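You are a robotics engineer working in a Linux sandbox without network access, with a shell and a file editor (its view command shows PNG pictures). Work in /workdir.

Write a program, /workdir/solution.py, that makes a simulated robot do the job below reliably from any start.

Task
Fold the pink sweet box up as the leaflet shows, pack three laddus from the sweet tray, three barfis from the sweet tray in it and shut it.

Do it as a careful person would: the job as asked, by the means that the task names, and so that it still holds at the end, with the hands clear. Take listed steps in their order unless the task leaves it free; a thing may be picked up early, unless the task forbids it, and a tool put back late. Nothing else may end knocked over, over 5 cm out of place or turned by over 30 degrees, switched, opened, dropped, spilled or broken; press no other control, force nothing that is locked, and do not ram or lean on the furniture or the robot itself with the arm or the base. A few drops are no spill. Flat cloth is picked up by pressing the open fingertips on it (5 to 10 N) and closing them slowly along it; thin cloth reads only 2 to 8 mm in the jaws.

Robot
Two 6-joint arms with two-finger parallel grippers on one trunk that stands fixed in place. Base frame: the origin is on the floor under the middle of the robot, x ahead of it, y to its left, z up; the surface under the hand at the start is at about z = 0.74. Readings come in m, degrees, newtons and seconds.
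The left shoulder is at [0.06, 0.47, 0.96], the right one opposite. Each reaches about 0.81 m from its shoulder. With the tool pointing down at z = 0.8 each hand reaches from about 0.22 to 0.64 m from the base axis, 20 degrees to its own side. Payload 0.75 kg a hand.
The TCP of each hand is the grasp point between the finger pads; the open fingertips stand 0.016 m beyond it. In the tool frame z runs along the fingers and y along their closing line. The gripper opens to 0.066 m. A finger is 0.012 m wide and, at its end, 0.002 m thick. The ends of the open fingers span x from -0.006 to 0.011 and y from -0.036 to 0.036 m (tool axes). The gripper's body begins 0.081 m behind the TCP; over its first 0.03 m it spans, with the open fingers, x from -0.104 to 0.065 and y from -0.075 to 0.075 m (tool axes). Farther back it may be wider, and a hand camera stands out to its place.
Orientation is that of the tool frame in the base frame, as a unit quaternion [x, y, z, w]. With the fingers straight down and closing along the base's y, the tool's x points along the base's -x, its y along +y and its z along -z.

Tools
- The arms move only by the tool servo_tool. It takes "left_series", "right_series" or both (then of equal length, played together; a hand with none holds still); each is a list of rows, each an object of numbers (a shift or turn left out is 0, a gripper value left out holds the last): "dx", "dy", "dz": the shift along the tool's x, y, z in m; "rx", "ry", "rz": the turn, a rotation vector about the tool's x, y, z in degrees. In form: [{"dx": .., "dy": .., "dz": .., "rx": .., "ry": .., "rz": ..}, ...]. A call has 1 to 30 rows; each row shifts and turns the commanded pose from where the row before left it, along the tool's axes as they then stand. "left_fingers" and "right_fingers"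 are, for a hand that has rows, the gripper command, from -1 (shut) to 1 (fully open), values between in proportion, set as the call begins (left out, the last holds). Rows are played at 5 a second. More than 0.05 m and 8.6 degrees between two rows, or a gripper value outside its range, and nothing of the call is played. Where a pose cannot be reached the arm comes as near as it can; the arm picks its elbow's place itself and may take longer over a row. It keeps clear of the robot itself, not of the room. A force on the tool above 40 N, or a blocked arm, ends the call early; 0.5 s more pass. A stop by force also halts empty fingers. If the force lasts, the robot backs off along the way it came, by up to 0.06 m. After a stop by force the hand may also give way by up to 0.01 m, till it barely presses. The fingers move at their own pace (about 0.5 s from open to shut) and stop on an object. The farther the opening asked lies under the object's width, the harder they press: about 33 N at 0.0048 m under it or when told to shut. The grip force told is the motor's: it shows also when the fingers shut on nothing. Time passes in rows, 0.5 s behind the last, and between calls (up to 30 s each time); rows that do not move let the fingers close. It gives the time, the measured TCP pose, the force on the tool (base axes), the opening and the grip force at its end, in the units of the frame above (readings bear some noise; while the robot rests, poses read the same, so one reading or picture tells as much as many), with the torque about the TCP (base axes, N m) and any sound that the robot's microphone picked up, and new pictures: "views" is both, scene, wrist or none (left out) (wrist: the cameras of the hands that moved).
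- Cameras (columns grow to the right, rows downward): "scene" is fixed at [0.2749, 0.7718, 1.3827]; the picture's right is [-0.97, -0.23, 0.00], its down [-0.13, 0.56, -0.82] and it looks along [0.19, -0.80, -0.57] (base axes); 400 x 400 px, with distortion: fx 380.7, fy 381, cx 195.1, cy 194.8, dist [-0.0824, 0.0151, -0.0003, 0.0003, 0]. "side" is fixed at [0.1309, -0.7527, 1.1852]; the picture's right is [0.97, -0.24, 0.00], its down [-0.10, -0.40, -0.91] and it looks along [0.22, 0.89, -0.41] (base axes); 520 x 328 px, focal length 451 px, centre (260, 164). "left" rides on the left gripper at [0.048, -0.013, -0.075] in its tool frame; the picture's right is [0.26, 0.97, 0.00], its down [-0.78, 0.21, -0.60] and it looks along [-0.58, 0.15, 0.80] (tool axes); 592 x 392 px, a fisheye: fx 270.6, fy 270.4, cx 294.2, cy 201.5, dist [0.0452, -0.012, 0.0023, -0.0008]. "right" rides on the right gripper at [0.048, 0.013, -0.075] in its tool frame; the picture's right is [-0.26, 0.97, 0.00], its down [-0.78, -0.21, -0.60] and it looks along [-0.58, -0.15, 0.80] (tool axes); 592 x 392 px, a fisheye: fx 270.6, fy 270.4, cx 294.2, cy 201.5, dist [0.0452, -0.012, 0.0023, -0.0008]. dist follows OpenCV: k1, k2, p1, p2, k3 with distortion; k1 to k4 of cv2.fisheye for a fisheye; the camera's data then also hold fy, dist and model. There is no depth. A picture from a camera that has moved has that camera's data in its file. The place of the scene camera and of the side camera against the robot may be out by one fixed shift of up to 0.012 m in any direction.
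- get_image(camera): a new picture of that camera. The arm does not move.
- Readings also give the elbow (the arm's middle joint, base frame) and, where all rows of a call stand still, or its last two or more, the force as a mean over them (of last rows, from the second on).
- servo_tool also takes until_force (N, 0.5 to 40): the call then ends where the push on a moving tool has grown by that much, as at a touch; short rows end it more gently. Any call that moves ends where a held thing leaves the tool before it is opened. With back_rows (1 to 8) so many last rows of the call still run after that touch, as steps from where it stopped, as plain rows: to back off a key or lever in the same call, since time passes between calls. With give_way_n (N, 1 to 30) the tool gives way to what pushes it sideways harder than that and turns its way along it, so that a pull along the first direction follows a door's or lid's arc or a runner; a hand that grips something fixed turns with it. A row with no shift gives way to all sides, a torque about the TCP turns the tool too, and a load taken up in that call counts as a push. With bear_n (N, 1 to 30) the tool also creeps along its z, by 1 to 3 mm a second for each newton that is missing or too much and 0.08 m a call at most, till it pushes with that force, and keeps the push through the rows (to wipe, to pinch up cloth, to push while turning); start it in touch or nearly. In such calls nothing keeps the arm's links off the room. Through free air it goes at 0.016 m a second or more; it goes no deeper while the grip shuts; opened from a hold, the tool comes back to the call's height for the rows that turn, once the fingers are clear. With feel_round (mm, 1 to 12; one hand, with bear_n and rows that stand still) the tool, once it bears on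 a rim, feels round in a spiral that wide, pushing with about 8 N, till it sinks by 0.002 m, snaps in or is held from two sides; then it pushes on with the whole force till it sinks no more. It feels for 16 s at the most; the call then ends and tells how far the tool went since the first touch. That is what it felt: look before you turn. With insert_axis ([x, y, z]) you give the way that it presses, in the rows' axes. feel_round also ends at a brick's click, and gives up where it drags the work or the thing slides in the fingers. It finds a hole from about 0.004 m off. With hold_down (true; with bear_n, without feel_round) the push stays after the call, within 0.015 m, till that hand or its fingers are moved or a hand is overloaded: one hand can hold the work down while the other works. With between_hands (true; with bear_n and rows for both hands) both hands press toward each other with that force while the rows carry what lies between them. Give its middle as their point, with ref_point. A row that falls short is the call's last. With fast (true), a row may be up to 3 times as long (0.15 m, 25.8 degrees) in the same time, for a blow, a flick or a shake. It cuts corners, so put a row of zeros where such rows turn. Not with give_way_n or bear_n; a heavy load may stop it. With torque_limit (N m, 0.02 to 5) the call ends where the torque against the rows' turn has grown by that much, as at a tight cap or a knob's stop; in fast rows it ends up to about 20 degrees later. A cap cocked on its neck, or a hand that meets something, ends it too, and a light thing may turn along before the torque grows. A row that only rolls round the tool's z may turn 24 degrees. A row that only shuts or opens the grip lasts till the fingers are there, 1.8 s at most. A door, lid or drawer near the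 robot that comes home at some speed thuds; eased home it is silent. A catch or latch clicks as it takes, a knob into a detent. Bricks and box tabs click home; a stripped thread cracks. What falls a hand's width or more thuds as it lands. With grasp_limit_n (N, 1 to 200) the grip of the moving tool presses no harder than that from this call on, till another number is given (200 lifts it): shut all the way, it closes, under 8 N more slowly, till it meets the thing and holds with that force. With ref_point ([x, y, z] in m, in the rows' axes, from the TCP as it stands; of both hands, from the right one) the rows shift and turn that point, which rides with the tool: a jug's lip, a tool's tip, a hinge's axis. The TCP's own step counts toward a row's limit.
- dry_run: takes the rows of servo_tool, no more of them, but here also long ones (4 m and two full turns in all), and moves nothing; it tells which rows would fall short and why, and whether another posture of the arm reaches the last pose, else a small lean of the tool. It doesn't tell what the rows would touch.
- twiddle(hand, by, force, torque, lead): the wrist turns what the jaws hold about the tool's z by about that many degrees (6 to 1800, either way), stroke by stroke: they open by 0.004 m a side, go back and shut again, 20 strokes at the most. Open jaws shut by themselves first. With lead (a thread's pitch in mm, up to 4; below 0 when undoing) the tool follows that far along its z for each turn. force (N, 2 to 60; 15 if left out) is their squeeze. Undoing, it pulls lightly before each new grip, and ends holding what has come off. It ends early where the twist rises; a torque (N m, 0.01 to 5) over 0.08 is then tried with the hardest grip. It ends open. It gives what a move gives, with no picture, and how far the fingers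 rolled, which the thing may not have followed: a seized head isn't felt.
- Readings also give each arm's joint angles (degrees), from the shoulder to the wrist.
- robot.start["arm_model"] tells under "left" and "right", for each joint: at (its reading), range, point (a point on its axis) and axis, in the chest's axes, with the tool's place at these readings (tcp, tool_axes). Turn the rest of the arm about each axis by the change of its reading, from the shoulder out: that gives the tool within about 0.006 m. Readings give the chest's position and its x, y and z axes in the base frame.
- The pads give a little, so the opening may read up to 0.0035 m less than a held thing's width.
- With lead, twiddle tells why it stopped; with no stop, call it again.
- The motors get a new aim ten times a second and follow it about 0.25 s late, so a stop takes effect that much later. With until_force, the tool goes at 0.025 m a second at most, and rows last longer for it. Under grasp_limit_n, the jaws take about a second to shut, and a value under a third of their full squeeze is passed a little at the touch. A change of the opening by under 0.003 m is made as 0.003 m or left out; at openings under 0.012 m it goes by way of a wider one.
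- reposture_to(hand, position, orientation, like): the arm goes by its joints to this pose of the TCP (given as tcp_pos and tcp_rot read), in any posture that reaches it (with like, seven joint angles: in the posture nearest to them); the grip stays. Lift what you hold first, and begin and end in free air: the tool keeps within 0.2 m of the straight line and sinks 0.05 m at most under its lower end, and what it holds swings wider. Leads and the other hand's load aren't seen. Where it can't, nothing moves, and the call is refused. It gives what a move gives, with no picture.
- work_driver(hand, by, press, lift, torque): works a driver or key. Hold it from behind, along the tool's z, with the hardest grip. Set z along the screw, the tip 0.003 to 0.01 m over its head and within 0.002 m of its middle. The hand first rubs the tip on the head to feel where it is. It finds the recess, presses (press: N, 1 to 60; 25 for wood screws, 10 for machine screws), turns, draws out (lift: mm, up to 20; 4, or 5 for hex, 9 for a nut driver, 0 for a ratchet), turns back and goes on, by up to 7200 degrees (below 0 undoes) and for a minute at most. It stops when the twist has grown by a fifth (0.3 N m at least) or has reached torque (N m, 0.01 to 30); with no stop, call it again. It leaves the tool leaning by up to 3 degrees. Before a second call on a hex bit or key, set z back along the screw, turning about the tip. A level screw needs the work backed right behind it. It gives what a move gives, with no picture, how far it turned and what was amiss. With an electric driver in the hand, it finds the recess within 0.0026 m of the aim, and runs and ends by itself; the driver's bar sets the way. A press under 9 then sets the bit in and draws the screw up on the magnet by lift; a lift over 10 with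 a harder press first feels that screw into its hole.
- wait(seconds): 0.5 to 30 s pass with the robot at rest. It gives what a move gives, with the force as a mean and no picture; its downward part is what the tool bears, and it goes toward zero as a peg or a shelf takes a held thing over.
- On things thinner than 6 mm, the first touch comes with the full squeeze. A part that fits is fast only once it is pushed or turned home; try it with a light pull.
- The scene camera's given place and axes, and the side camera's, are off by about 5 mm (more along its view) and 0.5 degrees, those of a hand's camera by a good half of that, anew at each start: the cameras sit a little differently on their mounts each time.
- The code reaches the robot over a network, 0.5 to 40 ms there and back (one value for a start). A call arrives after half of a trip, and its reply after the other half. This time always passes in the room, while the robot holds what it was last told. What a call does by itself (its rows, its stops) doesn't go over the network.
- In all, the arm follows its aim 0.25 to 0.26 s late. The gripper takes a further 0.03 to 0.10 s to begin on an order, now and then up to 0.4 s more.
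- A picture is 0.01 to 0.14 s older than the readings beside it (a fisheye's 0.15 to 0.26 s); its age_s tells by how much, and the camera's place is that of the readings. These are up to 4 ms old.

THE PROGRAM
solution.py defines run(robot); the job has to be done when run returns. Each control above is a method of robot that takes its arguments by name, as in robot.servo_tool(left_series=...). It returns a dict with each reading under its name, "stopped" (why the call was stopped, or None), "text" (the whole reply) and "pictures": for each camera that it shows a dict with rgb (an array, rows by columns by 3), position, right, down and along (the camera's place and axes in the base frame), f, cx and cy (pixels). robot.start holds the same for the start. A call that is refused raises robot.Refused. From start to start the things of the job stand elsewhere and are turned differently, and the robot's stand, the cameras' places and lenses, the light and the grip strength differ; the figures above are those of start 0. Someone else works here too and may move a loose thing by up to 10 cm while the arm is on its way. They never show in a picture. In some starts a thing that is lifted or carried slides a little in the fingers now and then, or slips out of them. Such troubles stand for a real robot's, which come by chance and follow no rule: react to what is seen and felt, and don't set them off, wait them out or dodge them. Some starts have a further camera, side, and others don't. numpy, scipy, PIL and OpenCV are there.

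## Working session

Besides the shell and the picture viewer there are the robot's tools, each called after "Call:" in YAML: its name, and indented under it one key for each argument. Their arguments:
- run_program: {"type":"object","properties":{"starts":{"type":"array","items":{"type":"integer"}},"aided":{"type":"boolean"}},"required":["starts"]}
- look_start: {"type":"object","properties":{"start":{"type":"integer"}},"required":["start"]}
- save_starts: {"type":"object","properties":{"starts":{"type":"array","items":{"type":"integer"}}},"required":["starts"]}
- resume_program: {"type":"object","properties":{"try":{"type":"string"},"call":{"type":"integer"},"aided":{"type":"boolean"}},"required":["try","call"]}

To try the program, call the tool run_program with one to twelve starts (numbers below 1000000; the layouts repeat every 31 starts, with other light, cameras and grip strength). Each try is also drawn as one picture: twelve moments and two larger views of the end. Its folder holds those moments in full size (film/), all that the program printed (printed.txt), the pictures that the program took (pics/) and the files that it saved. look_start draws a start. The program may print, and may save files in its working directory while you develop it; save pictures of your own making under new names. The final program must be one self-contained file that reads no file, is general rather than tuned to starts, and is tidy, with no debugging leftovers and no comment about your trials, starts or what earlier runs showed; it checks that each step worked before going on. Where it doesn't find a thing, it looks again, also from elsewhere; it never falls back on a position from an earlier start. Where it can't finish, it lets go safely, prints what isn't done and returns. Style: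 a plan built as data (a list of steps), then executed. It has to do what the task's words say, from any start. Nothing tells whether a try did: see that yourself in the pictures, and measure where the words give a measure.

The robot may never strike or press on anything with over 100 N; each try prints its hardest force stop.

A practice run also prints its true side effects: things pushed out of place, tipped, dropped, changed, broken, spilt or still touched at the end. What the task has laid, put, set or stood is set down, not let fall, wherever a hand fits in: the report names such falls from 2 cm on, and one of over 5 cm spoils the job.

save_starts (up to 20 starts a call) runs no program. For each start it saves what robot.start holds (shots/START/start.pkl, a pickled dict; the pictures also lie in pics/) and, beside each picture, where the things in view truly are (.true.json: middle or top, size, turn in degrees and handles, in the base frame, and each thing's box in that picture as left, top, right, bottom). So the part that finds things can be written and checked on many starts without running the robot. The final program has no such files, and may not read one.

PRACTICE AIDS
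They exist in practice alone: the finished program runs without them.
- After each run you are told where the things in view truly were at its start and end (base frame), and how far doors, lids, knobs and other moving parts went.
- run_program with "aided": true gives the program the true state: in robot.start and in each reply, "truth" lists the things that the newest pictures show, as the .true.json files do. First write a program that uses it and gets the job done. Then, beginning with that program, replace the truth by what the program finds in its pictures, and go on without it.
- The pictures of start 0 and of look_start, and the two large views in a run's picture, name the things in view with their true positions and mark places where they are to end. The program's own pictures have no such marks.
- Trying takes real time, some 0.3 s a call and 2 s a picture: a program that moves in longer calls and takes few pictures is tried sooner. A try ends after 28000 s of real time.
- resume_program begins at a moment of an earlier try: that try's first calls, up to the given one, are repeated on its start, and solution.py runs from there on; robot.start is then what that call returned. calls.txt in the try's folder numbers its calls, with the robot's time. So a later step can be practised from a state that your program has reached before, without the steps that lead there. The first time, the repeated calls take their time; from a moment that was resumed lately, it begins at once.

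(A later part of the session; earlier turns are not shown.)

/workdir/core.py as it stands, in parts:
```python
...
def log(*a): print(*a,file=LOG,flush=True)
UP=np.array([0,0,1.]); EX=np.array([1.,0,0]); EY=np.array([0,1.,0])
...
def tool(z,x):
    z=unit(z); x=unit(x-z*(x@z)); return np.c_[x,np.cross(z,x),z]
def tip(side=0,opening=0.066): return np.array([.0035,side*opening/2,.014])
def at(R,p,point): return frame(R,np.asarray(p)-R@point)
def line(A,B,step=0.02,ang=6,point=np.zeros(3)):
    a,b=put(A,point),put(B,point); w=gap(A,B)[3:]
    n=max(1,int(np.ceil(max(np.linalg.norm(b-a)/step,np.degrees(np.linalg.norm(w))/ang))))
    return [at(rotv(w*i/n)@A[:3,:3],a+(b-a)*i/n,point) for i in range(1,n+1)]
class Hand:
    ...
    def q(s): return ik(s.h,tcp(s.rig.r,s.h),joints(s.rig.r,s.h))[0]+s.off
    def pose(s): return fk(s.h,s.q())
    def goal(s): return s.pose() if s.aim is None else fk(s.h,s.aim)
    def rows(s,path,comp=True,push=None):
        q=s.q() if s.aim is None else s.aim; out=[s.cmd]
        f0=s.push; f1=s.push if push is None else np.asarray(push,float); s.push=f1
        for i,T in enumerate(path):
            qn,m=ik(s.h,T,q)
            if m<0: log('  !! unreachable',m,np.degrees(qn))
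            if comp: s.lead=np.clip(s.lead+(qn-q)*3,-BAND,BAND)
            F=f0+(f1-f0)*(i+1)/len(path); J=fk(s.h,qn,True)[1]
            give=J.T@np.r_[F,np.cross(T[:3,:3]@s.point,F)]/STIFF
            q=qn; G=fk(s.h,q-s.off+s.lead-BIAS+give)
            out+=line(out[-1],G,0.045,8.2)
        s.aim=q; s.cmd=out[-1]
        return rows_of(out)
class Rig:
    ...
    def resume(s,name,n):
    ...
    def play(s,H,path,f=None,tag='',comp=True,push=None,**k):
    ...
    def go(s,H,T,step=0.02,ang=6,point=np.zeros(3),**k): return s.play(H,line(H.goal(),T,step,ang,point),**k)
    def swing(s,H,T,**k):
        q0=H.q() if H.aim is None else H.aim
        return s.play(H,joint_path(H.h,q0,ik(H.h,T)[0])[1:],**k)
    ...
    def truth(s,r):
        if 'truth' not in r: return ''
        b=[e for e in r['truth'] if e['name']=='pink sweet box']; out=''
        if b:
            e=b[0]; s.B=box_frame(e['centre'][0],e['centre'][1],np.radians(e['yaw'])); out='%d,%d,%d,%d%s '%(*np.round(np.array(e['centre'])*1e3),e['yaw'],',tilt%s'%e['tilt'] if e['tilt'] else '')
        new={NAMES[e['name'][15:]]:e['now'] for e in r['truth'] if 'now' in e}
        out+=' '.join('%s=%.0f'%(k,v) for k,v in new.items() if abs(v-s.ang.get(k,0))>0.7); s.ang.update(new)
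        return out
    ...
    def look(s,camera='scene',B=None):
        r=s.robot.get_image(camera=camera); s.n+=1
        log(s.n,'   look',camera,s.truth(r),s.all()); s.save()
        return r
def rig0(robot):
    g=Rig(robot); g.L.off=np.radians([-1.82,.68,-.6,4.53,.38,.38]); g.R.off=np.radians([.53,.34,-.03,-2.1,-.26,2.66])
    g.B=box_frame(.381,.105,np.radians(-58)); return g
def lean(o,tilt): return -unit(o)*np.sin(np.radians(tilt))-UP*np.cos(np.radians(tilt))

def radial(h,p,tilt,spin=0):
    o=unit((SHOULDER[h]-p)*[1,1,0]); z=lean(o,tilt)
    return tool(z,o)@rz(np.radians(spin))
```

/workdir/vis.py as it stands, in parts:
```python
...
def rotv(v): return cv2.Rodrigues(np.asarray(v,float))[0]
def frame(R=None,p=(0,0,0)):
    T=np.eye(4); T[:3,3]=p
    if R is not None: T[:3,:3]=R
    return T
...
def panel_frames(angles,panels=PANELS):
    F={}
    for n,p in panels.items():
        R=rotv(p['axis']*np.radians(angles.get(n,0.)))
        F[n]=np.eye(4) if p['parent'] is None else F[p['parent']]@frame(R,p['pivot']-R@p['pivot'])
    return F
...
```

```bash
cd /workdir
cat > ops.py <<'E'
from core import *
mm=1e-3; rad=np.radians
def BP(g,x,y,z): return put(g.B,[x*mm,y*mm,z*mm-CARD/2])
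def grip_axes(g,along,lx,ly):
    """hand whose x runs along the box direction `along`, leaning lx, ly degrees toward box +X, +Y"""
    R=g.B[:3,:3]
    return tool(R@[-np.tan(rad(lx)),-np.tan(rad(ly)),-1],R@np.r_[along,0])
def corner(Rl,sd,w): return tip(sd,w)+[np.clip(-Rl[2,0]*30,-1,1)*.004,0,0]
def pin(g,H,xy,Rl,F=18,z=2.8,high=70):
    tp=H.point=corner(Rl,0,0)
    g.swing(H,at(Rl,BP(g,*xy,high+z),tp),f=0,tag='pin over')
    g.go(H,at(Rl,BP(g,*xy,z+.5),tp),tag='pin near',step=0.01)
    g.play(H,[H.goal()]*3,push=-UP*F,tag='pin press')
def rise(g,H,h=.08,**k):
    if np.linalg.norm(H.push)>8: g.play(H,[H.goal()]*2,push=UP*0,tag='ease')
    g.go(H,frame(None,UP*h)@H.goal(),push=UP*0,tag='rise',**k)
def hinge(g,name,ang={}):
    p=PANELS[name]; F=g.B@panel_frames(ang)[p['parent']]
    return put(F,p['pivot']),F[:3,:3]@p['axis']
def trace(H,Rl,tp,pts,step=.004):
    out=[H.goal()]
    for p in pts: out+=line(out[-1],at(Rl,p,tp),step,6,tp)
    return out[1:]
def lift(g,H,name,xy,o,Rl,w=.03,N=6,T=3,top=45,high=70,da=3.5):
    sd=np.sign(Rl[:,1]@o); tp=corner(Rl,sd,w); H.point=tp; e=BP(g,*xy,0)
    g.swing(H,at(Rl,e+o*.007+UP*high*mm,tp),tag='over',f=w)
    g.go(H,at(Rl,e+o*.007+UP*.008,tp),tag='down',step=.015)
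    g.play(H,trace(H,Rl,tp,[e+o*.006+UP*.001,e-o*.001+UP*.0006],.002),tag='meet')
    g.play(H,[H.goal()]*2,push=-o*N-UP*3,tag='push')
    c,ax=hinge(g,name); e=put(H.pose(),tp)-c; log('edge at',put(inv(g.B),c+e)*1e3)
    A=np.r_[2,np.arange(5,top+.1,da)]; Q=[rotv(ax*rad(a)) for a in A]
    g.play(H,[at(Rl,c+q@e,tp) for q in Q],push=[q@(-o*N+UP*T*min(1,.5+a/20)) for q,a in zip(Q,A)],tag='arc')
    return tp
def overbend(g,H,name,xy,o,Rl,tp,rest,top,r=.045,deep=.010):
    c,ax=hinge(g,name); e=BP(g,*xy,1.4); c=c+ax*((e-c)@ax)
    pt=lambda a,r,t=.0014:c+rotv(ax*rad(a))@(o*r-UP*t)
    g.play(H,trace(H,Rl,tp,[put(H.goal(),tp)+o*.012,pt(rest,r)+o*.008-UP*deep],.005),push=UP*0,tag='behind')
    A=np.arange(rest,90,6); B=np.linspace(90,top,9)
    g.play(H,trace(H,Rl,tp,[pt(rest,r)-UP*deep]),tag='meet')
    g.play(H,[at(Rl,pt(a,r)-UP*deep,tp) for a in A],push=[rotv(ax*rad(a))@(-o*4*np.cos(rad(a))+UP*3) for a in A],tag='up')
    g.play(H,[at(Rl,pt(a,r-deep),tp) for a in B],push=[rotv(ax*rad(a))@(UP*4) for a in B],tag='over')
    g.play(H,trace(H,Rl,tp,[pt(a,r-deep+.003) for a in np.arange(top-10,70,-12)],.01),push=UP*0,tag='back')
def ear(g,H,name,Rl,top=140,r=.038,z=25):
    tp=H.point=tip(0,0); sx=-1 if name[-1]=='L' else 1; sy=-1 if name[0]=='f' else 1
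    x0=91.5+z*np.cos(rad(g.ang['side'+name[-1]]))
    def pt(a,off=8): 
        a=rad(a); return BP(g,sx*(x0-r/mm*np.sin(a)+off*np.cos(a)),sy*(65.7+r/mm*np.cos(a)+off*np.sin(a)),z)
    g.swing(H,at(Rl,pt(0,28)+UP*.05,tp),tag='ear over',f=0)
    g.play(H,trace(H,Rl,tp,[pt(0,28)]+[pt(a) for a in np.arange(0,top+1,10)],.01),tag=name)
    g.play(H,trace(H,Rl,tp,[pt(a,10) for a in np.arange(top-15,69,-15)],.012),tag='back')
    rise(g,H,.05)
E
python3 - <<'E'
s=open('/workdir/core.py').read()
s=s.replace("f1=s.push if push is None else np.asarray(push,float); s.push=f1","f1=s.push if push is None else np.asarray(push,float); s.push=f1 if f1.ndim==1 else f1[-1]")
s=s.replace("F=f0+(f1-f0)*(i+1)/len(path);","F=f0+(f1-f0)*(i+1)/len(path) if f1.ndim==1 else f1[i];")
open('/workdir/core.py','w').write(s)
E
cat > solution.py <<'E'
import sys; sys.path.insert(0,'/workdir')
from ops import *
def run(robot):
    g=rig0(robot); L,R=g.L,g.R
    X,Y=g.B[:3,0],g.B[:3,1]
    pin(g,R,(30,0),radial('right',BP(g,30,0,0),35,90))
    Rl=grip_axes(g,(0,-1),-10,0)
    tp=lift(g,L,'sideL',(-136.5,0),-X,Rl); overbend(g,L,'sideL',(-136.5,0),-X,Rl,tp,18,138)
    rise(g,L); g.look('scene')
    Rl=grip_axes(g,(1,0),0,0)
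    ear(g,L,'fearL',Rl); ear(g,L,'bearL',Rl); g.look('scene')
    rise(g,R); g.swing(R,at(radial('right',BP(g,150,0,0),15,90),BP(g,160,0,120),tip()),tag='away')
    pin(g,L,(-25,0),grip_axes(g,(0,-1),-20,0))
    Rl=grip_axes(g,(0,-1),13,-15)
    tp=lift(g,R,'sideR',(136.5,0),X,Rl); overbend(g,R,'sideR',(136.5,0),X,Rl,tp,18,138)
    rise(g,R); g.look('scene')
E
```

```text
(no output)
```

Call:
run_program:
  starts: [0]
  aided: true

```text
start 0: the program ran to its end; ended at 92 s after 44 calls; force stops 0; side effects: sweet box is still touched; picture: runs/018_start0/film.png
truly, at the start (base frame, m): pink sweet box middle [0.381, 0.105, 0.741], turned -58.0 degrees; laddu middle [0.314, -0.228, 0.76], turned -97.0 degrees; pink sweet box inside top [0.383, 0.106, 0.743], turned -58.0 degrees; laddu middle [0.464, -0.22, 0.76], turned -177.0 degrees; laddu middle [0.389, -0.224, 0.76], turned -137.0 degrees; barfi middle [0.46, -0.144, 0.754], turned 89.0 degrees; barfi middle [0.385, -0.148, 0.754], turned 94.0 degrees; barfi middle [0.31, -0.152, 0.754], turned 99.0 degrees; sweet tray middle [0.387, -0.186, 0.747], turned 93.0 degrees; pink sweet box front wall middle [0.304, 0.056, 0.741], turned to -0.0 degrees (shut 90.0, open 0.0); pink sweet box wall top middle [0.282, 0.043, 0.741], turned to -0.0 degrees (shut 90.0, open 0.0); pink sweet box inner wall middle [0.26, 0.029, 0.741], turned to 0.0 degrees (shut 90.0, open 0.0); pink sweet box left front ear middle [0.241, 0.152, 0.741], turned to -0.0 degrees (shut 90.0, open 0.0); pink sweet box left side middle [0.321, 0.202, 0.741], turned to 0.0 degrees (shut 90.0, open 0.0); pink sweet box right front ear middle [0.362, -0.041, 0.741], turned to -0.0 degrees (shut 90.0, open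 0.0); pink sweet box right side middle [0.442, 0.008, 0.741], turned to 0.0 degrees (shut 90.0, open 0.0)
truly, at the end (base frame, m): pink sweet box middle [0.383, 0.107, 0.741], turned -58.0 degrees; laddu middle [0.314, -0.228, 0.76], turned -97.0 degrees; pink sweet box inside top [0.385, 0.108, 0.743], turned -58.0 degrees; laddu middle [0.464, -0.22, 0.76], turned -177.0 degrees; laddu middle [0.389, -0.224, 0.76], turned -137.0 degrees; barfi middle [0.46, -0.144, 0.754], turned 89.0 degrees; barfi middle [0.385, -0.148, 0.754], turned 94.0 degrees; barfi middle [0.31, -0.152, 0.754], turned 99.0 degrees; pink sweet box left side middle [0.322, 0.204, 0.742], turned to 0.0 degrees (shut 90.0, open 0.0); pink sweet box back wall middle [0.461, 0.156, 0.741], turned to 0.0 degrees (shut 90.0, open 0.0); pink sweet box front wall middle [0.306, 0.058, 0.742], turned to 0.0 degrees (shut 90.0, open 0.0); pink sweet box left back ear middle [0.4, 0.252, 0.742], turned to 0.0 degrees (shut 90.0, open 0.0); pink sweet box wall top middle [0.284, 0.044, 0.742], turned to -0.0 degrees (shut 90.0, open 0.0); pink sweet box left front ear middle [0.243, 0.153, 0.742], turned to 0.0 degrees (shut 90.0, open 0.0); pink sweet box right side middle [0.444, 0.011, 0.741], turned to 0.0 degrees (shut 90.0, open 0.0); pink sweet box inner wall middle [0.262, 0.031, 0.742], turned to -0.0 degrees (shut 90.0, open 0.0)
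truly, parts that move: pink sweet box front wall turns from 90 (shut) to 0 (open) degrees: -0 at the start, -0 to -0 on the way, 0 at the end; pink sweet box wall top turns from 90 (shut) to 0 (open) degrees: -0 at the start, -0 to -0 on the way, -0 at the end; pink sweet box inner wall turns from 90 (shut) to 0 (open) degrees: 0 at the start, 0 to 0 on the way, -0 at the end; pink sweet box left front ear turns from 90 (shut) to 0 (open) degrees: -0 at the start, -0 to -0 on the way, 0 at the end; pink sweet box left side turns from 90 (shut) to 0 (open) degrees: 0 at the start, 0 to 0 on the way, 0 at the end; pink sweet box right front ear turns from 90 (shut) to 0 (open) degrees: -0 at the start, -0 to -0 on the way, 0 at the end; pink sweet box right side turns from 90 (shut) to 0 (open) degrees: 0 at the start, 0 to 0 on the way, 0 at the end; pink sweet box back wall turns from 90 (shut) to 0 (open) degrees: -0 at the start, -0 to -0 on the way, 0 at the end
```

```bash
cd /workdir && cat $(./last)/log.txt | grep -v "pin \|over e\|ease" | cut -c1-150;  grep "[lr] over e" $(./last)/log.txt
```

```text
5 l down e0.4,-1.5,1.3|0.7 F0,-1,0 o30.0 0.1 382,107,741,-58  
6 l meet e-0.1,-0.9,0.6|0.3 F-3,3,1 o30.3 0.9 382,107,741,-58  
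7 l push e0.2,-1.6,0.4|0.5 F-6,8,4 o31.1 3.9 382,107,741,-58  
edge at [-133.9   -0.8   -0.4]
8 l arc e3.6,-11.9,7.0|2.1 F-0,-0,-2 o30.0 0.0 382,107,741,-58  
9 l behind e1.0,-2.5,1.7|0.8 F0,-0,1 o30.0 0.0 382,107,741,-58  
10 l meet e0.5,-2.1,1.1|0.3 F-2,2,1 o30.0 0.1 382,107,741,-58  
11 l up e1.6,-6.3,3.1|1.2 F-2,2,0 o30.0 0.0 382,107,741,-58  
13 l back e0.5,-3.1,2.7|0.6 F3,-2,-1 o30.0 0.1 383,107,741,-58  
14 l rise e1.3,-1.3,2.3|0.6 F0,1,-1 o30.0 0.0 383,107,741,-58  
15    look scene 383,107,741,-58  | 
  !! unreachable -0.020475331683290854 [-61.8  11.9 123.2  -0.   44.9 176.2]
  !! unreachable -0.020475331683290854 [-61.8  13.1 123.6  -0.   43.4 176.2]
  !! unreachable -0.020475331683290854 [-61.8  14.3 123.9  -0.   41.8 176.2]
  !! unreachable -0.020475331683290854 [-61.8  15.6 124.2  -0.   40.2 176.2]
  !! unreachable -0.020475331683290854 [-61.8  16.9 124.4  -0.   38.7 176.2]
  !! unreachable -0.020475331683290854 [-61.8  18.2 124.6  -0.   37.2 176.2]
  !! unreachable -0.020475331683290854 [-61.8  19.6 124.7  -0.   35.7 176.2]
  !! unreachable -0.022428417694640324 [-61.7  20.8 122.4  -0.   36.8 176.3]
  !! unreachable -0.0242706726474462 [-61.6  22.  120.1  -0.   37.9 176.4]
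  !! unreachable -0.02319047951919373 [-61.7  22.8 118.6  -0.   38.6 176.3]
  !! unreachable -0.0253796320038453 [-61.5  23.7 117.   -0.   39.4 176.5]
  !! unreachable -0.03060011810151808 [-61.2  24.5 115.4  -0.   40.1 176.8]
  !! unreachable -0.03855600898727207 [-60.8  25.2 114.   -0.   40.8 177.2]
  !! unreachable -0.04891324918129358 [-60.2  25.9 112.6  -0.   41.5 177.8]
  !! unreachable -0.061314598467373305 [-59.5  26.5 111.5  -0.   42.  178.5]
  !! unreachable -0.07539015613295108 [-58.7  27.  110.5  -0.   42.5 179.3]
  !! unreachable -0.08376872157982174 [ -57.8   27.4  109.7   -0.    42.9 -179.8]
  !! unreachable -0.06747374379075888 [ -56.9   27.7  109.2   -0.    43.1 -178.9]
  !! unreachable -0.050635348741485675 [ -55.9   27.8  109.    -0.    43.2 -177.9]
  !! unreachable -0.033630512899969656 [ -54.9   27.8  109.    -0.    43.2 -176.9]
  !! unreachable -0.01683597431002637 [ -54.    27.7  109.3   -0.    43.1 -176. ]
  !! unreachable -0.0006287665169772971 [ -53.    27.4  109.8   -0.    42.8 -175. ]
18 l fearL e-50.0,-26.0,1.1|0.8 F-1,1,0 o0.0 26.2 383,107,741,-58  {'left hand out of reach, a': 'row 14 (row 14: joint 6 at its end (1 is at the shou
  !! unreachable -0.05595963691487427 [-59.   26.3 111.6   0.8  41.9 178.2]
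  !! unreachable -0.08274718494497124 [ -57.2   26.7  110.9    0.5   42.3 -179.7]
  !! unreachable -0.047525584873256754 [ -55.5   27.2  110.1    0.2   42.6 -177.7]
  !! unreachable -0.012976710606964481 [ -53.7   27.7  109.2    0.    43.1 -175.7]
  !! unreachable -0.038430607271501493 [ -55.2   27.9  108.8    0.    43.3 -177.2]
  !! unreachable -0.06411730545317296 [ -56.7   27.8  109.     0.    43.2 -178.7]
  !! unreachable -0.08577703208306842 [-58.1  27.4 109.8   0.   42.8 179.9]
19 l back e-6.4,0.4,-0.2|1.8 F-1,2,1 o0.0 25.4 383,107,741,-58  {'left hand out of reach, a': 'row 2 (row 2: joint 6 at its end (1 is at the shoulder)
  !! unreachable -0.018352112229657713 [-59.6  24.4 110.9   2.1  44.2 176.1]
  !! unreachable -0.020647687674550053 [-59.6  22.2 110.4   2.   46.9 176.2]
  !! unreachable -0.022799254544330072 [-59.6  20.1 109.8   1.9  49.6 176.3]
20 l rise e1.2,-3.6,-0.7|0.5 F0,-1,-2 o0.0 25.8 383,107,741,-58  
23 l bearL e-0.4,-3.0,-0.4|0.3 F2,-2,-2 o0.0 26.0 383,107,741,-58  
24 l back e-0.7,-2.6,-1.6|0.5 F-3,2,1 o0.0 26.1 383,107,741,-58  
25 l rise e-0.3,-2.5,-2.0|0.4 F0,0,-2 o0.0 25.5 383,107,741,-58  
26    look scene 383,107,741,-58  | 
28 r rise e1.2,-0.6,-4.5|0.6 F2,2,-2 o0.0 25.8 383,107,742,-58  
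29 r away e2.9,-2.7,-2.4|0.6 F-0,-1,-1 o0.0 25.9 383,107,742,-58  
34 r down e0.2,0.1,-2.3|0.5 F1,1,1 o30.0 0.0 383,107,741,-58  
35 r meet e5.3,-3.1,-0.0|0.6 F-5,-6,4 o30.0 0.2 383,107,741,-58  
36 r push e3.1,0.5,0.7|1.6 F4,-12,6 o31.4 5.2 383,107,741,-58  
edge at [136.2   2.6  -0.3]
37 r arc e-43.0,33.4,-3.0|4.4 F-1,-1,-2 o30.0 0.1 383,107,741,-58  
38 r behind e-0.1,0.1,-2.4|0.4 F1,0,1 o30.0 0.1 383,107,741,-58  
39 r meet e2.2,-1.8,-3.2|0.5 F-3,-4,0 o30.0 0.3 383,107,741,-58  
40 r up e-19.9,15.7,-1.5|1.9 F-3,-4,1 o30.0 0.1 383,107,741,-58  
42 r back e1.2,-0.7,-6.2|0.8 F4,4,-1 o30.0 0.1 383,107,741,-58  
43 r rise e3.1,-1.2,-5.2|0.8 F0,1,-2 o30.0 0.0 383,107,741,-58  
44    look scene 383,107,741,-58  | 
4 l over e1.7,-2.1,3.9|0.9 F2,-2,-2 o30.0 0.1 382,107,741,-58  
12 l over e-0.9,-4.5,0.7|0.8 F-2,2,0 o30.0 0.0 383,107,741,-58  
17 l ear over e1.6,-3.4,4.3|1.1 F1,-1,0 o0.0 25.9 383,107,741,-58  
22 l ear over e0.5,-3.7,-0.6|0.7 F4,-2,-1 o0.0 25.2 383,107,741,-58  
33 r over e0.1,-1.4,-5.4|0.9 F-2,-2,1 o30.0 0.0 383,107,741,-58  
41 r over e-10.4,9.2,3.9|1.8 F-7,-15,10 o30.0 0.2 383,107,741,-58  
```

```bash
cd /workdir && cat > solution.py <<'E'
import sys; sys.path.insert(0,'/workdir')
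from ops import *
def run(robot):
    g=Rig(robot).resume('018_start0',3); L,R=g.L,g.R; H=L
    for tilt in(10,25,45):
      for N,down in((1,6),(3,6),(6,6),(10,6),(3,12)):
        X,Y=g.B[:3,0],g.B[:3,1]; o=-X
        Rl=tool(lean(o,tilt),-Y); w=.05
        sd=np.sign(Rl[:,1]@o); tp=tip(sd,w); H.point=tp
        e=BP(g,-136.5,0,0)
        g.swing(H,at(Rl,e+o*.005+UP*.01,tp),tag='over',f=w)
        g.play(H,trace(H,Rl,tp,[e+o*.004+UP*.0005]),tag='down')
        g.play(H,[H.goal()]*2,push=-UP*down,tag='press'); e1=put(inv(g.B)@H.pose(),tp)*1e3
        g.play(H,trace(H,Rl,tp,[e+UP*.0005],.0015),push=-o*(N+down*.6)-UP*down,tag='meet'); e2=put(inv(g.B)@H.pose(),tp)*1e3
        g.play(H,[H.goal()]*2,push=-o*N-UP*1,tag='push'); g0=g.r['left_grip_force']
        c,ax=hinge(g,'sideL'); e=put(H.pose(),tp)-c; e0=put(inv(g.B),c+e)*1e3; z0=H.pose()[2,3]
        g.play(H,[at(Rl,c+rotv(ax*np.radians(a))@e,tp) for a in(2,5,8,11,13)],push=-o*N+UP*2,tag='arc')
        a=g.ang['sideL']; res='a=%.1f slip=%.1f grip %.1f %.1f'%(a,(H.pose()[2,3]-z0)*1e3-45*np.sin(np.radians(a)),g0,g.r['left_grip_force'])
        g.go(H,frame(None,o*.01)@H.goal(),push=UP*0,tag='off')
        log('RESULT',tilt,N,down,e1[::2],e2[::2],e0[::2],res,'rest',g.ang['sideL'])
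E
```

```text
(no output)
```

Call:
resume_program:
  try: "018_start0"
  call: 3
  aided: true

```text
start 0: the program ran to its end; ended at 118 s after 105 calls; force stops 0; side effects: sweet box is still touched; picture: runs/019_start0/film.png
truly, at the start (base frame, m): pink sweet box middle [0.381, 0.105, 0.741], turned -58.0 degrees; laddu middle [0.314, -0.228, 0.76], turned -97.0 degrees; pink sweet box inside top [0.383, 0.106, 0.743], turned -58.0 degrees; laddu middle [0.464, -0.22, 0.76], turned -177.0 degrees; laddu middle [0.389, -0.224, 0.76], turned -137.0 degrees; barfi middle [0.46, -0.144, 0.754], turned 89.0 degrees; barfi middle [0.385, -0.148, 0.754], turned 94.0 degrees; barfi middle [0.31, -0.152, 0.754], turned 99.0 degrees; sweet tray middle [0.387, -0.186, 0.747], turned 93.0 degrees; pink sweet box front wall middle [0.304, 0.056, 0.741], turned to -0.0 degrees (shut 90.0, open 0.0); pink sweet box wall top middle [0.282, 0.043, 0.741], turned to -0.0 degrees (shut 90.0, open 0.0); pink sweet box inner wall middle [0.26, 0.029, 0.741], turned to 0.0 degrees (shut 90.0, open 0.0); pink sweet box left front ear middle [0.241, 0.152, 0.741], turned to -0.0 degrees (shut 90.0, open 0.0); pink sweet box left side middle [0.321, 0.202, 0.741], turned to 0.0 degrees (shut 90.0, open 0.0); pink sweet box right front ear middle [0.362, -0.041, 0.741], turned to -0.0 degrees (shut 90.0, open 0.0); pink sweet box right side middle [0.442, 0.008, 0.741], turned to 0.0 degrees (shut 90.0, open 0.0)
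truly, at the end (base frame, m): pink sweet box middle [0.393, 0.099, 0.741], turned -57.0 degrees; laddu middle [0.314, -0.228, 0.76], turned -97.0 degrees; pink sweet box inside top [0.394, 0.1, 0.743], turned -57.0 degrees; laddu middle [0.464, -0.22, 0.76], turned -177.0 degrees; laddu middle [0.389, -0.224, 0.76], turned -137.0 degrees; barfi middle [0.46, -0.144, 0.754], turned 89.0 degrees; barfi middle [0.385, -0.148, 0.754], turned 94.0 degrees; barfi middle [0.31, -0.152, 0.754], turned 99.0 degrees; pink sweet box left side middle [0.331, 0.195, 0.741], turned to -0.0 degrees (shut 90.0, open 0.0); pink sweet box right side middle [0.455, 0.003, 0.742], turned to 0.0 degrees (shut 90.0, open 0.0); pink sweet box front wall middle [0.316, 0.049, 0.742], turned to 0.0 degrees (shut 90.0, open 0.0); pink sweet box left back ear middle [0.408, 0.244, 0.742], turned to 0.1 degrees (shut 90.0, open 0.0); pink sweet box back wall middle [0.47, 0.149, 0.741], turned to 0.0 degrees (shut 90.0, open 0.0); pink sweet box left front ear middle [0.252, 0.143, 0.742], turned to 0.0 degrees (shut 90.0, open 0.0); pink sweet box wall top middle [0.294, 0.035, 0.742], turned to 0.0 degrees (shut 90.0, open 0.0); pink sweet box right front ear middle [0.376, -0.048, 0.742], turned to 0.1 degrees (shut 90.0, open 0.0)
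truly, parts that move: pink sweet box front wall turns from 90 (shut) to 0 (open) degrees: -0 at the start, -0 to -0 on the way, 0 at the end; pink sweet box wall top turns from 90 (shut) to 0 (open) degrees: -0 at the start, -0 to -0 on the way, 0 at the end; pink sweet box inner wall turns from 90 (shut) to 0 (open) degrees: 0 at the start, 0 to 0 on the way, -0 at the end; pink sweet box left front ear turns from 90 (shut) to 0 (open) degrees: -0 at the start, -0 to -0 on the way, 0 at the end; pink sweet box left side turns from 90 (shut) to 0 (open) degrees: 0 at the start, 0 to 13.1 on the way, -0 at the end; pink sweet box right front ear turns from 90 (shut) to 0 (open) degrees: -0 at the start, -0 to 0.1 on the way, 0.1 at the end; pink sweet box right side turns from 90 (shut) to 0 (open) degrees: 0 at the start, 0 to 0 on the way, 0 at the end; pink sweet box back wall turns from 90 (shut) to 0 (open) degrees: -0 at the start, -0 to -0 on the way, 0 at the end
```

```bash
cd /workdir && grep "RESULT\|!!" $(./last)/log.txt
```

```text
RESULT 10 1 6 [-138.6   -1.4] [-134.3   -1.1] [-134.1   -1.1] a=11.2 slip=0.2 grip 2.0 2.6 rest -0.0
RESULT 10 3 6 [-137.6   -1.2] [-134.1   -1. ] [-134.   -1.] a=10.1 slip=0.2 grip 2.8 3.3 rest -0.0
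RESULT 10 6 6 [-137.8   -1.1] [-133.4   -0.7] [-133.3   -0.7] a=11.2 slip=-0.2 grip 5.3 4.8 rest 0.0
RESULT 10 10 6 [-138.4   -1.1] [-133.6   -0.8] [-133.7   -0.4] a=12.1 slip=0.2 grip 4.8 6.3 rest 0.0
RESULT 10 3 12 [-138.9   -1.3] [-134.3   -0.9] [-134.6   -0.9] a=11.3 slip=-0.1 grip 3.2 3.4 rest 0.0
RESULT 25 1 6 [-137.     0.1] [-136.5    0.3] [-134.3   -0.2] a=0.6 slip=15.0 grip 0.4 0.1 rest 0.6
RESULT 25 3 6 [-137.    -0.3] [-134.1    0.2] [-134.3    0.2] a=0.0 slip=17.7 grip 1.6 0.0 rest 0.0
RESULT 25 6 6 [-138.     0.1] [-133.4    0.4] [-133.5    0.4] a=11.8 slip=-0.1 grip 3.3 4.9 rest -0.0
RESULT 25 10 6 [-137.5   -0.4] [-132.6    0.6] [-132.5    0.7] a=0.8 slip=22.3 grip 5.8 0.1 rest 0.8
RESULT 25 3 12 [-138.3   -0.1] [-133.8    0.2] [-133.3    0.3] a=-0.0 slip=17.5 grip 3.7 0.1 rest -0.0
RESULT 45 1 6 [-137.9    0.1] [-137.3    0.4] [-135.9    0.3] a=-0.0 slip=16.1 grip 0.1 0.1 rest 0.0
RESULT 45 3 6 [-137.4   -0.1] [-136.1    0.3] [-134.1    0.3] a=10.3 slip=1.9 grip 0.0 3.4 rest -0.0
RESULT 45 6 6 [-138.1   -0.2] [-133.8    0.5] [-133.5    0.6] a=9.4 slip=2.0 grip 1.8 4.8 rest -0.0
RESULT 45 10 6 [-138.1    0.1] [-133.1    0.6] [-132.9    1. ] a=13.1 slip=1.3 grip 4.5 4.8 rest 0.1
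RESULT 45 3 12 [-137.9   -0.4] [-136.9    0.1] [-133.9    0.3] a=10.4 slip=2.1 grip 0.5 4.6 rest -0.0
```

```bash
cd /workdir
python3 - <<'E'
s=open('/workdir/ops.py').read()
s=s.replace("""    g.go(H,at(Rl,e+o*.007+UP*.008,tp),tag='down',step=.015)
    g.play(H,trace(H,Rl,tp,[e+o*.006+UP*.001,e-o*.001+UP*.0006],.002),tag='meet')
    g.play(H,[H.goal()]*2,push=-o*N-UP*3,tag='push')
""","""    g.play(H,trace(H,Rl,tp,[e+o*.006+UP*.01],.015)+[at(Rl,e+o*.006+UP*z,tp) for z in(.006,.003,.0005)],tag='down')
    g.play(H,[H.goal()]*2,push=-UP*6,tag='press')
    g.play(H,trace(H,Rl,tp,[e+UP*.0003],.0015),push=-o*(N+3.6)-UP*6,tag='meet')
    g.play(H,[H.goal()]*2,push=-o*N-UP*1,tag='push')
""").replace("w=.03,N=6,T=3","w=.04,N=4,T=3")
s=s.replace("push=[q@(-o*N+UP*T*min(1,.5+a/20))","push=[q@(-o*(N+min(a/15,2))+UP*T*min(1,.5+a/20))")
open('/workdir/ops.py','w').write(s)
s=open('/workdir/solution.py').read()
E
cat > solution.py <<'E'
import sys; sys.path.insert(0,'/workdir')
from ops import *
def run(robot):
    g=Rig(robot).resume('018_start0',3); L,R=g.L,g.R
    X,Y=g.B[:3,0],g.B[:3,1]
    Rl=grip_axes(g,(0,-1),-8,0)
    tp=lift(g,L,'sideL',(-136.5,0),-X,Rl); overbend(g,L,'sideL',(-136.5,0),-X,Rl,tp,18,138)
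    rise(g,L); g.look('scene')
    if g.ang['sideL']<60: return
    ear(g,L,'fearL',Rl); ear(g,L,'bearL',grip_axes(g,(1,-1),-8,0)); g.look('scene')
    rise(g,R); g.swing(R,at(radial('right',BP(g,150,0,0),15,90),BP(g,160,0,120),tip()),tag='away')
    pin(g,L,(-25,0),grip_axes(g,(0,-1),-20,0))
    Rl=grip_axes(g,(0,-1),8,-20)
    tp=lift(g,R,'sideR',(136.5,-20),X,Rl); overbend(g,R,'sideR',(136.5,-20),X,Rl,tp,18,138)
    rise(g,R); g.look('scene')
E
cat > lg <<'E'
#!/bin/bash
grep -v "pin over\|pin near\| ease \| down \| press \| rise \| ear over" $(/workdir/last)/log.txt | awk '/!! unreach/{n++; if(n>3)next} {print}' | sed 's/,74[12],/,/' | cut -c1-${1:-170}
E
chmod +x lg
```

```text
(no output)
```

Call:
resume_program:
  try: "018_start0"
  call: 3
  aided: true

```text
start 0: the program ran to its end; ended at 80 s after 42 calls; force stops 1, the hardest at 43 N; side effects: sweet box is still touched; sweet box left side is still touched; picture: runs/020_start0/film.png
truly, at the start (base frame, m): pink sweet box middle [0.381, 0.105, 0.741], turned -58.0 degrees; laddu middle [0.314, -0.228, 0.76], turned -97.0 degrees; pink sweet box inside top [0.383, 0.106, 0.743], turned -58.0 degrees; laddu middle [0.464, -0.22, 0.76], turned -177.0 degrees; laddu middle [0.389, -0.224, 0.76], turned -137.0 degrees; barfi middle [0.46, -0.144, 0.754], turned 89.0 degrees; barfi middle [0.385, -0.148, 0.754], turned 94.0 degrees; barfi middle [0.31, -0.152, 0.754], turned 99.0 degrees; sweet tray middle [0.387, -0.186, 0.747], turned 93.0 degrees; pink sweet box front wall middle [0.304, 0.056, 0.741], turned to -0.0 degrees (shut 90.0, open 0.0); pink sweet box wall top middle [0.282, 0.043, 0.741], turned to -0.0 degrees (shut 90.0, open 0.0); pink sweet box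 inner wall middle [0.26, 0.029, 0.741], turned to 0.0 degrees (shut 90.0, open 0.0); pink sweet box left front ear middle [0.241, 0.152, 0.741], turned to -0.0 degrees (shut 90.0, open 0.0); pink sweet box left side middle [0.321, 0.202, 0.741], turned to 0.0 degrees (shut 90.0, open 0.0); pink sweet box right front ear middle [0.362, -0.041, 0.741], turned to -0.0 degrees (shut 90.0, open 0.0); pink sweet box right side middle [0.442, 0.008, 0.741], turned to 0.0 degrees (shut 90.0, open 0.0)
truly, at the end (base frame, m): pink sweet box middle [0.484, 0.09, 0.742], turned -121.0 degrees; laddu middle [0.314, -0.228, 0.76], turned -97.0 degrees; pink sweet box inside top [0.486, 0.089, 0.743], turned -121.0 degrees; laddu middle [0.464, -0.22, 0.76], turned -177.0 degrees; laddu middle [0.389, -0.224, 0.76], turned -137.0 degrees; barfi middle [0.46, -0.144, 0.754], turned 89.0 degrees; barfi middle [0.385, -0.148, 0.754], turned 94.0 degrees; barfi middle [0.31, -0.152, 0.754], turned 99.0 degrees; pink sweet box left side middle [0.539, 0.181, 0.758], turned to 48.2 degrees (shut 90.0, open 0.0); pink sweet box left front ear middle [0.458, 0.212, 0.772], turned to 46.5 degrees (shut 90.0, open 0.0); pink sweet box left back ear middle [0.617, 0.134, 0.758], turned to -0.1 degrees (shut 90.0, open 0.0); pink sweet box front wall middle [0.406, 0.137, 0.742], turned to -0.0 degrees (shut 90.0, open 0.0); pink sweet box back wall middle [0.563, 0.043, 0.742], turned to 0.0 degrees (shut 90.0, open 0.0); pink sweet box wall top middle [0.383, 0.15, 0.742], turned to 0.0 degrees (shut 90.0, open 0.0); pink sweet box right side middle [0.426, -0.008, 0.742], turned to 1.2 degrees (shut 90.0, open 0.0); pink sweet box right back ear middle [0.504, -0.055, 0.743], turned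 to 1.2 degrees (shut 90.0, open 0.0)
truly, parts that move: pink sweet box front wall turns from 90 (shut) to 0 (open) degrees: -0 at the start, -4.2 to -0 on the way, -0 at the end; pink sweet box wall top turns from 90 (shut) to 0 (open) degrees: -0 at the start, -0 to 1.4 on the way, 0 at the end; pink sweet box inner wall turns from 90 (shut) to 0 (open) degrees: 0 at the start, 0 to 1.7 on the way, 0.9 at the end; pink sweet box left front ear turns from 90 (shut) to 0 (open) degrees: -0 at the start, -2.3 to 46.8 on the way, 46.5 at the end; pink sweet box left side turns from 90 (shut) to 0 (open) degrees: 0 at the start, 0 to 136.1 on the way, 48.2 at the end; pink sweet box right front ear turns from 90 (shut) to 0 (open) degrees: -0 at the start, -0 to 0.4 on the way, 0.4 at the end; pink sweet box right side turns from 90 (shut) to 0 (open) degrees: 0 at the start, 0 to 6.9 on the way, 1.2 at the end; pink sweet box back wall turns from 90 (shut) to 0 (open) degrees: -0 at the start, -0 to 1.1 on the way, 0 at the end
```

```bash
cd /workdir && ./lg
```

```text
resumed 3 6.0 6.0 [ 0.   0.   0.   0.1 -0.1 -0.1]
4 l over e1.5,-1.8,3.7|0.5 F2,-2,-2 o40.0 0.0 382,107,-58  
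7 l meet e-0.8,-3.4,-0.0|0.7 F-6,10,6 o41.4 4.4 382,107,-58  
8 l push e-0.9,-3.3,-0.0|0.5 F-4,6,1 o41.1 3.1 382,107,-58  
edge at [-134.1   -2.7   -1.1]
9 l arc e0.5,0.1,1.0|0.6 F-5,10,2 o41.4 4.6 382,107,-58 sideL=42 
10 l behind e1.0,-3.0,1.0|0.4 F0,-0,0 o40.0 0.2 382,107,-58 sideL=17 
11 l meet e-0.1,-2.4,0.8|0.5 F-1,2,1 o40.0 0.1 382,107,-58  
12 l up e0.1,-2.4,1.8|0.5 F-4,5,2 o40.7 1.5 383,107,-58 sideL=83 
13 l over e0.0,-2.2,1.7|0.6 F-4,6,7 o40.3 1.4 383,107,-58 sideL=136 bearL=-2 fearL=-2 
14 l back e0.5,-2.9,1.9|0.6 F2,-2,-2 o40.0 0.3 383,107,-58 sideL=83 bearL=-1 fearL=-1 
16    look scene 383,107,-58  | sideL=68 bearL=-1 fearL=-1
18 l fearL e-23.4,-17.0,-0.2|3.2 F-8,-5,-1 o0.0 27.0 411,97,743,-67,tilt1 fearL=15 front=-4 top=1 sideL=110 inner=2 back=1 
19 l back e-0.8,0.2,-0.1|0.7 F0,-2,-3 o0.0 27.2 431,86,743,-71,tilt1 front=-3 sideL=107 
  !! unreachable -0.22878252563374374 [-28.1  76.2  11.2  -5.6  86.9 -89.8]
  !! unreachable -0.5304879726619258 [-28.3  76.5  11.2  -5.6  86.6 -89.9]
  !! unreachable -0.8373174670509373 [-28.4  76.8  11.2  -5.6  86.3 -90. ]
23 l bearL e28.3,60.7,-2.2|1.7 F7,-2,-2 o0.0 25.9 483,85,-121 bearL=-0 
24 l back e29.2,61.0,0.9|0.9 F0,-0,1 o0.0 25.4 483,85,-121  
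26    look scene 483,85,-121  | sideR=1 sideL=69 fearL=47
29 r away e32.2,-16.3,44.9|8.7 F2,3,-0 o0.0 26.2 483,85,-121 bearR=1 
33 r over e37.7,-9.4,49.8|8.6 F-1,-4,-0 o40.0 0.1 484,89,-121  
36 r meet e-7.3,32.1,39.1|9.5 F-2,-4,1 o40.0 0.0 484,89,-121  
37 r push e17.7,16.2,41.4|8.5 F-1,-3,-1 o40.0 0.0 484,89,-121  
edge at [110.9 -15.3  38.5]
38 r arc e1.3,26.6,60.9|10.1 F1,-1,0 o40.0 0.0 484,89,-121  
39 r behind e44.9,-8.0,51.2|8.2 F1,2,-2 o40.0 0.1 484,89,-121 wingR=1 
40 r meet e43.9,-5.9,53.6|8.5 F-3,-5,0 o40.0 0.0 484,89,-121  
41 r up e38.1,0.2,58.4|8.9 F-5,-4,0 o40.0 0.1 484,89,-121  
42 r over e39.7,-9.1,49.1|8.2 F2,2,-1 o40.0 0.1 484,90,-121  {'right hand out of reach, ': 'row 7 (row 7: joint 2 at its end (1 is at the shoulder); short by 0.004 m and 
43 r back e19.3,10.0,15.3|4.1 F2,4,-0 o40.0 0.1 484,90,-121  {'right hand out of reach, ': 'row 4 (row 4: joint 2 at its end (1 is at the shoulder); short by 0.009 m and 
45    look scene 484,90,-121  | sideR=1 bearR=1 sideL=48 fearL=46 wingR=1
```

```bash
cd /workdir
cat > solution.py <<'E'
import sys; sys.path.insert(0,'/workdir')
from ops import *
def run(robot):
    g=Rig(robot).resume('020_start0',13); L,R=g.L,g.R; H=L
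    X,Y=g.B[:3,0],g.B[:3,1]; o=-X; Rl=H.goal()[:3,:3]; tp=H.point
    for hold in(0,0,0,0,5,15,30,60,120,0):
        c,ax=hinge(g,'sideL'); pt=lambda a,r,t=.0014:c+rotv(ax*rad(a))@(o*r-UP*t)
        a=g.ang['sideL']; t=hold
        while t>0: g.r=robot.wait(seconds=min(t,30)); t-=30
        g.truth(g.r); a2=g.ang['sideL']
        g.play(H,trace(H,Rl,tp,[pt(a,.038) for a in np.arange(125,54,-12)]+[pt(55,.055)],.01),push=UP*0,tag='back'); r1=g.ang['sideL']
        g.r=robot.wait(seconds=5); g.truth(g.r)
        log('RESULT',hold,a,a2,'rest',r1,g.ang['sideL'])
        B=np.linspace(90,138,9)
        g.play(H,trace(H,Rl,tp,[pt(a,.035) for a in(65,78,90)],.01),tag='up')
        g.play(H,[at(Rl,pt(a,.035),tp) for a in B],push=[rotv(ax*rad(a))@(UP*4) for a in B],tag='over')
E
```

```text
(no output)
```

Call:
resume_program:
  try: "020_start0"
  call: 13
  aided: true

```text
start 0: the program ran to its end; ended at 376 s after 49 calls; force stops 0; side effects: sweet box is still touched; sweet box left side is still touched; picture: runs/021_start0/film.png
truly, at the start (base frame, m): pink sweet box middle [0.381, 0.105, 0.741], turned -58.0 degrees; laddu middle [0.314, -0.228, 0.76], turned -97.0 degrees; pink sweet box inside top [0.383, 0.106, 0.743], turned -58.0 degrees; laddu middle [0.464, -0.22, 0.76], turned -177.0 degrees; laddu middle [0.389, -0.224, 0.76], turned -137.0 degrees; barfi middle [0.46, -0.144, 0.754], turned 89.0 degrees; barfi middle [0.385, -0.148, 0.754], turned 94.0 degrees; barfi middle [0.31, -0.152, 0.754], turned 99.0 degrees; sweet tray middle [0.387, -0.186, 0.747], turned 93.0 degrees; pink sweet box front wall middle [0.304, 0.056, 0.741], turned to -0.0 degrees (shut 90.0, open 0.0); pink sweet box wall top middle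 [0.282, 0.043, 0.741], turned to -0.0 degrees (shut 90.0, open 0.0); pink sweet box inner wall middle [0.26, 0.029, 0.741], turned to 0.0 degrees (shut 90.0, open 0.0); pink sweet box left front ear middle [0.241, 0.152, 0.741], turned to -0.0 degrees (shut 90.0, open 0.0); pink sweet box left side middle [0.321, 0.202, 0.741], turned to 0.0 degrees (shut 90.0, open 0.0); pink sweet box right front ear middle [0.362, -0.041, 0.741], turned to -0.0 degrees (shut 90.0, open 0.0); pink sweet box right side middle [0.442, 0.008, 0.741], turned to 0.0 degrees (shut 90.0, open 0.0)
truly, at the end (base frame, m): pink sweet box middle [0.385, 0.106, 0.741], turned -58.0 degrees; laddu middle [0.314, -0.228, 0.76], turned -97.0 degrees; pink sweet box inside top [0.387, 0.107, 0.743], turned -58.0 degrees; laddu middle [0.464, -0.22, 0.76], turned -177.0 degrees; laddu middle [0.389, -0.224, 0.76], turned -137.0 degrees; barfi middle [0.46, -0.144, 0.754], turned 89.0 degrees; barfi middle [0.385, -0.148, 0.754], turned 94.0 degrees; barfi middle [0.31, -0.152, 0.754], turned 99.0 degrees; pink sweet box left side middle [0.346, 0.17, 0.757], turned to 137.1 degrees (shut 90.0, open 0.0); pink sweet box right side middle [0.446, 0.009, 0.741], turned to 0.0 degrees (shut 90.0, open 0.0); pink sweet box front wall middle [0.307, 0.058, 0.741], turned to -0.0 degrees (shut 90.0, open 0.0); pink sweet box left back ear middle [0.422, 0.219, 0.758], turned to -4.1 degrees (shut 90.0, open 0.0); pink sweet box back wall middle [0.463, 0.155, 0.741], turned to 0.0 degrees (shut 90.0, open 0.0); pink sweet box left front ear middle [0.265, 0.121, 0.758], turned to -4.1 degrees (shut 90.0, open 0.0); pink sweet box wall top middle [0.285, 0.044, 0.742], turned to -0.0 degrees (shut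 90.0, open 0.0); pink sweet box right front ear middle [0.366, -0.04, 0.742], turned to -0.0 degrees (shut 90.0, open 0.0)
truly, parts that move: pink sweet box front wall turns from 90 (shut) to 0 (open) degrees: -0 at the start, -0 to -0 on the way, -0 at the end; pink sweet box wall top turns from 90 (shut) to 0 (open) degrees: -0 at the start, -0 to -0 on the way, -0 at the end; pink sweet box inner wall turns from 90 (shut) to 0 (open) degrees: 0 at the start, 0 to 0 on the way, -0 at the end; pink sweet box left front ear turns from 90 (shut) to 0 (open) degrees: -0 at the start, -11.7 to -0 on the way, -4.1 at the end; pink sweet box left side turns from 90 (shut) to 0 (open) degrees: 0 at the start, 0 to 140 on the way, 137.1 at the end; pink sweet box right front ear turns from 90 (shut) to 0 (open) degrees: -0 at the start, -0 to -0 on the way, -0 at the end; pink sweet box right side turns from 90 (shut) to 0 (open) degrees: 0 at the start, 0 to 0 on the way, 0 at the end; pink sweet box back wall turns from 90 (shut) to 0 (open) degrees: -0 at the start, -0 to -0 on the way, 0 at the end
```

```bash
cd /workdir && grep "RESULT\|resumed\|!!" $(./last)/log.txt
```

```text
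resumed 13 25.9 25.9 [ 0.2 -0.2  0.3  0.   0.2 -0.1]
RESULT 0 136.1 136.1 rest 68.3 68.3
RESULT 0 137.2 137.2 rest 72.2 72.2
RESULT 0 136.9 136.9 rest 74.5 74.5
RESULT 0 137.2 137.2 rest 76.2 76.2
RESULT 5 136.7 138.1 rest 81.4 81.4
RESULT 15 137.3 139.2 rest 82.9 82.9
RESULT 30 137.3 140.0 rest 83.4 83.4
RESULT 60 137.3 140.0 rest 83.5 83.5
RESULT 120 136.4 139.4 rest 83.5 83.5
RESULT 0 136.4 136.4 rest 83.5 83.5
```

```bash
cd /workdir
sed -n 12,19p runs/020_start0/calls.txt | cut -c1-120; tail -2 runs/020_start0/calls.txt | cut -c1-120
```

```text
12 23.6 s servo_tool
13 25.9 s servo_tool
14 27.4 s servo_tool
15 28.7 s servo_tool
16 28.8 s get_image
17 30.1 s servo_tool
18 35.2 s servo_tool
19 37.1 s servo_tool
44 80.4 s servo_tool
45 80.4 s get_image
```

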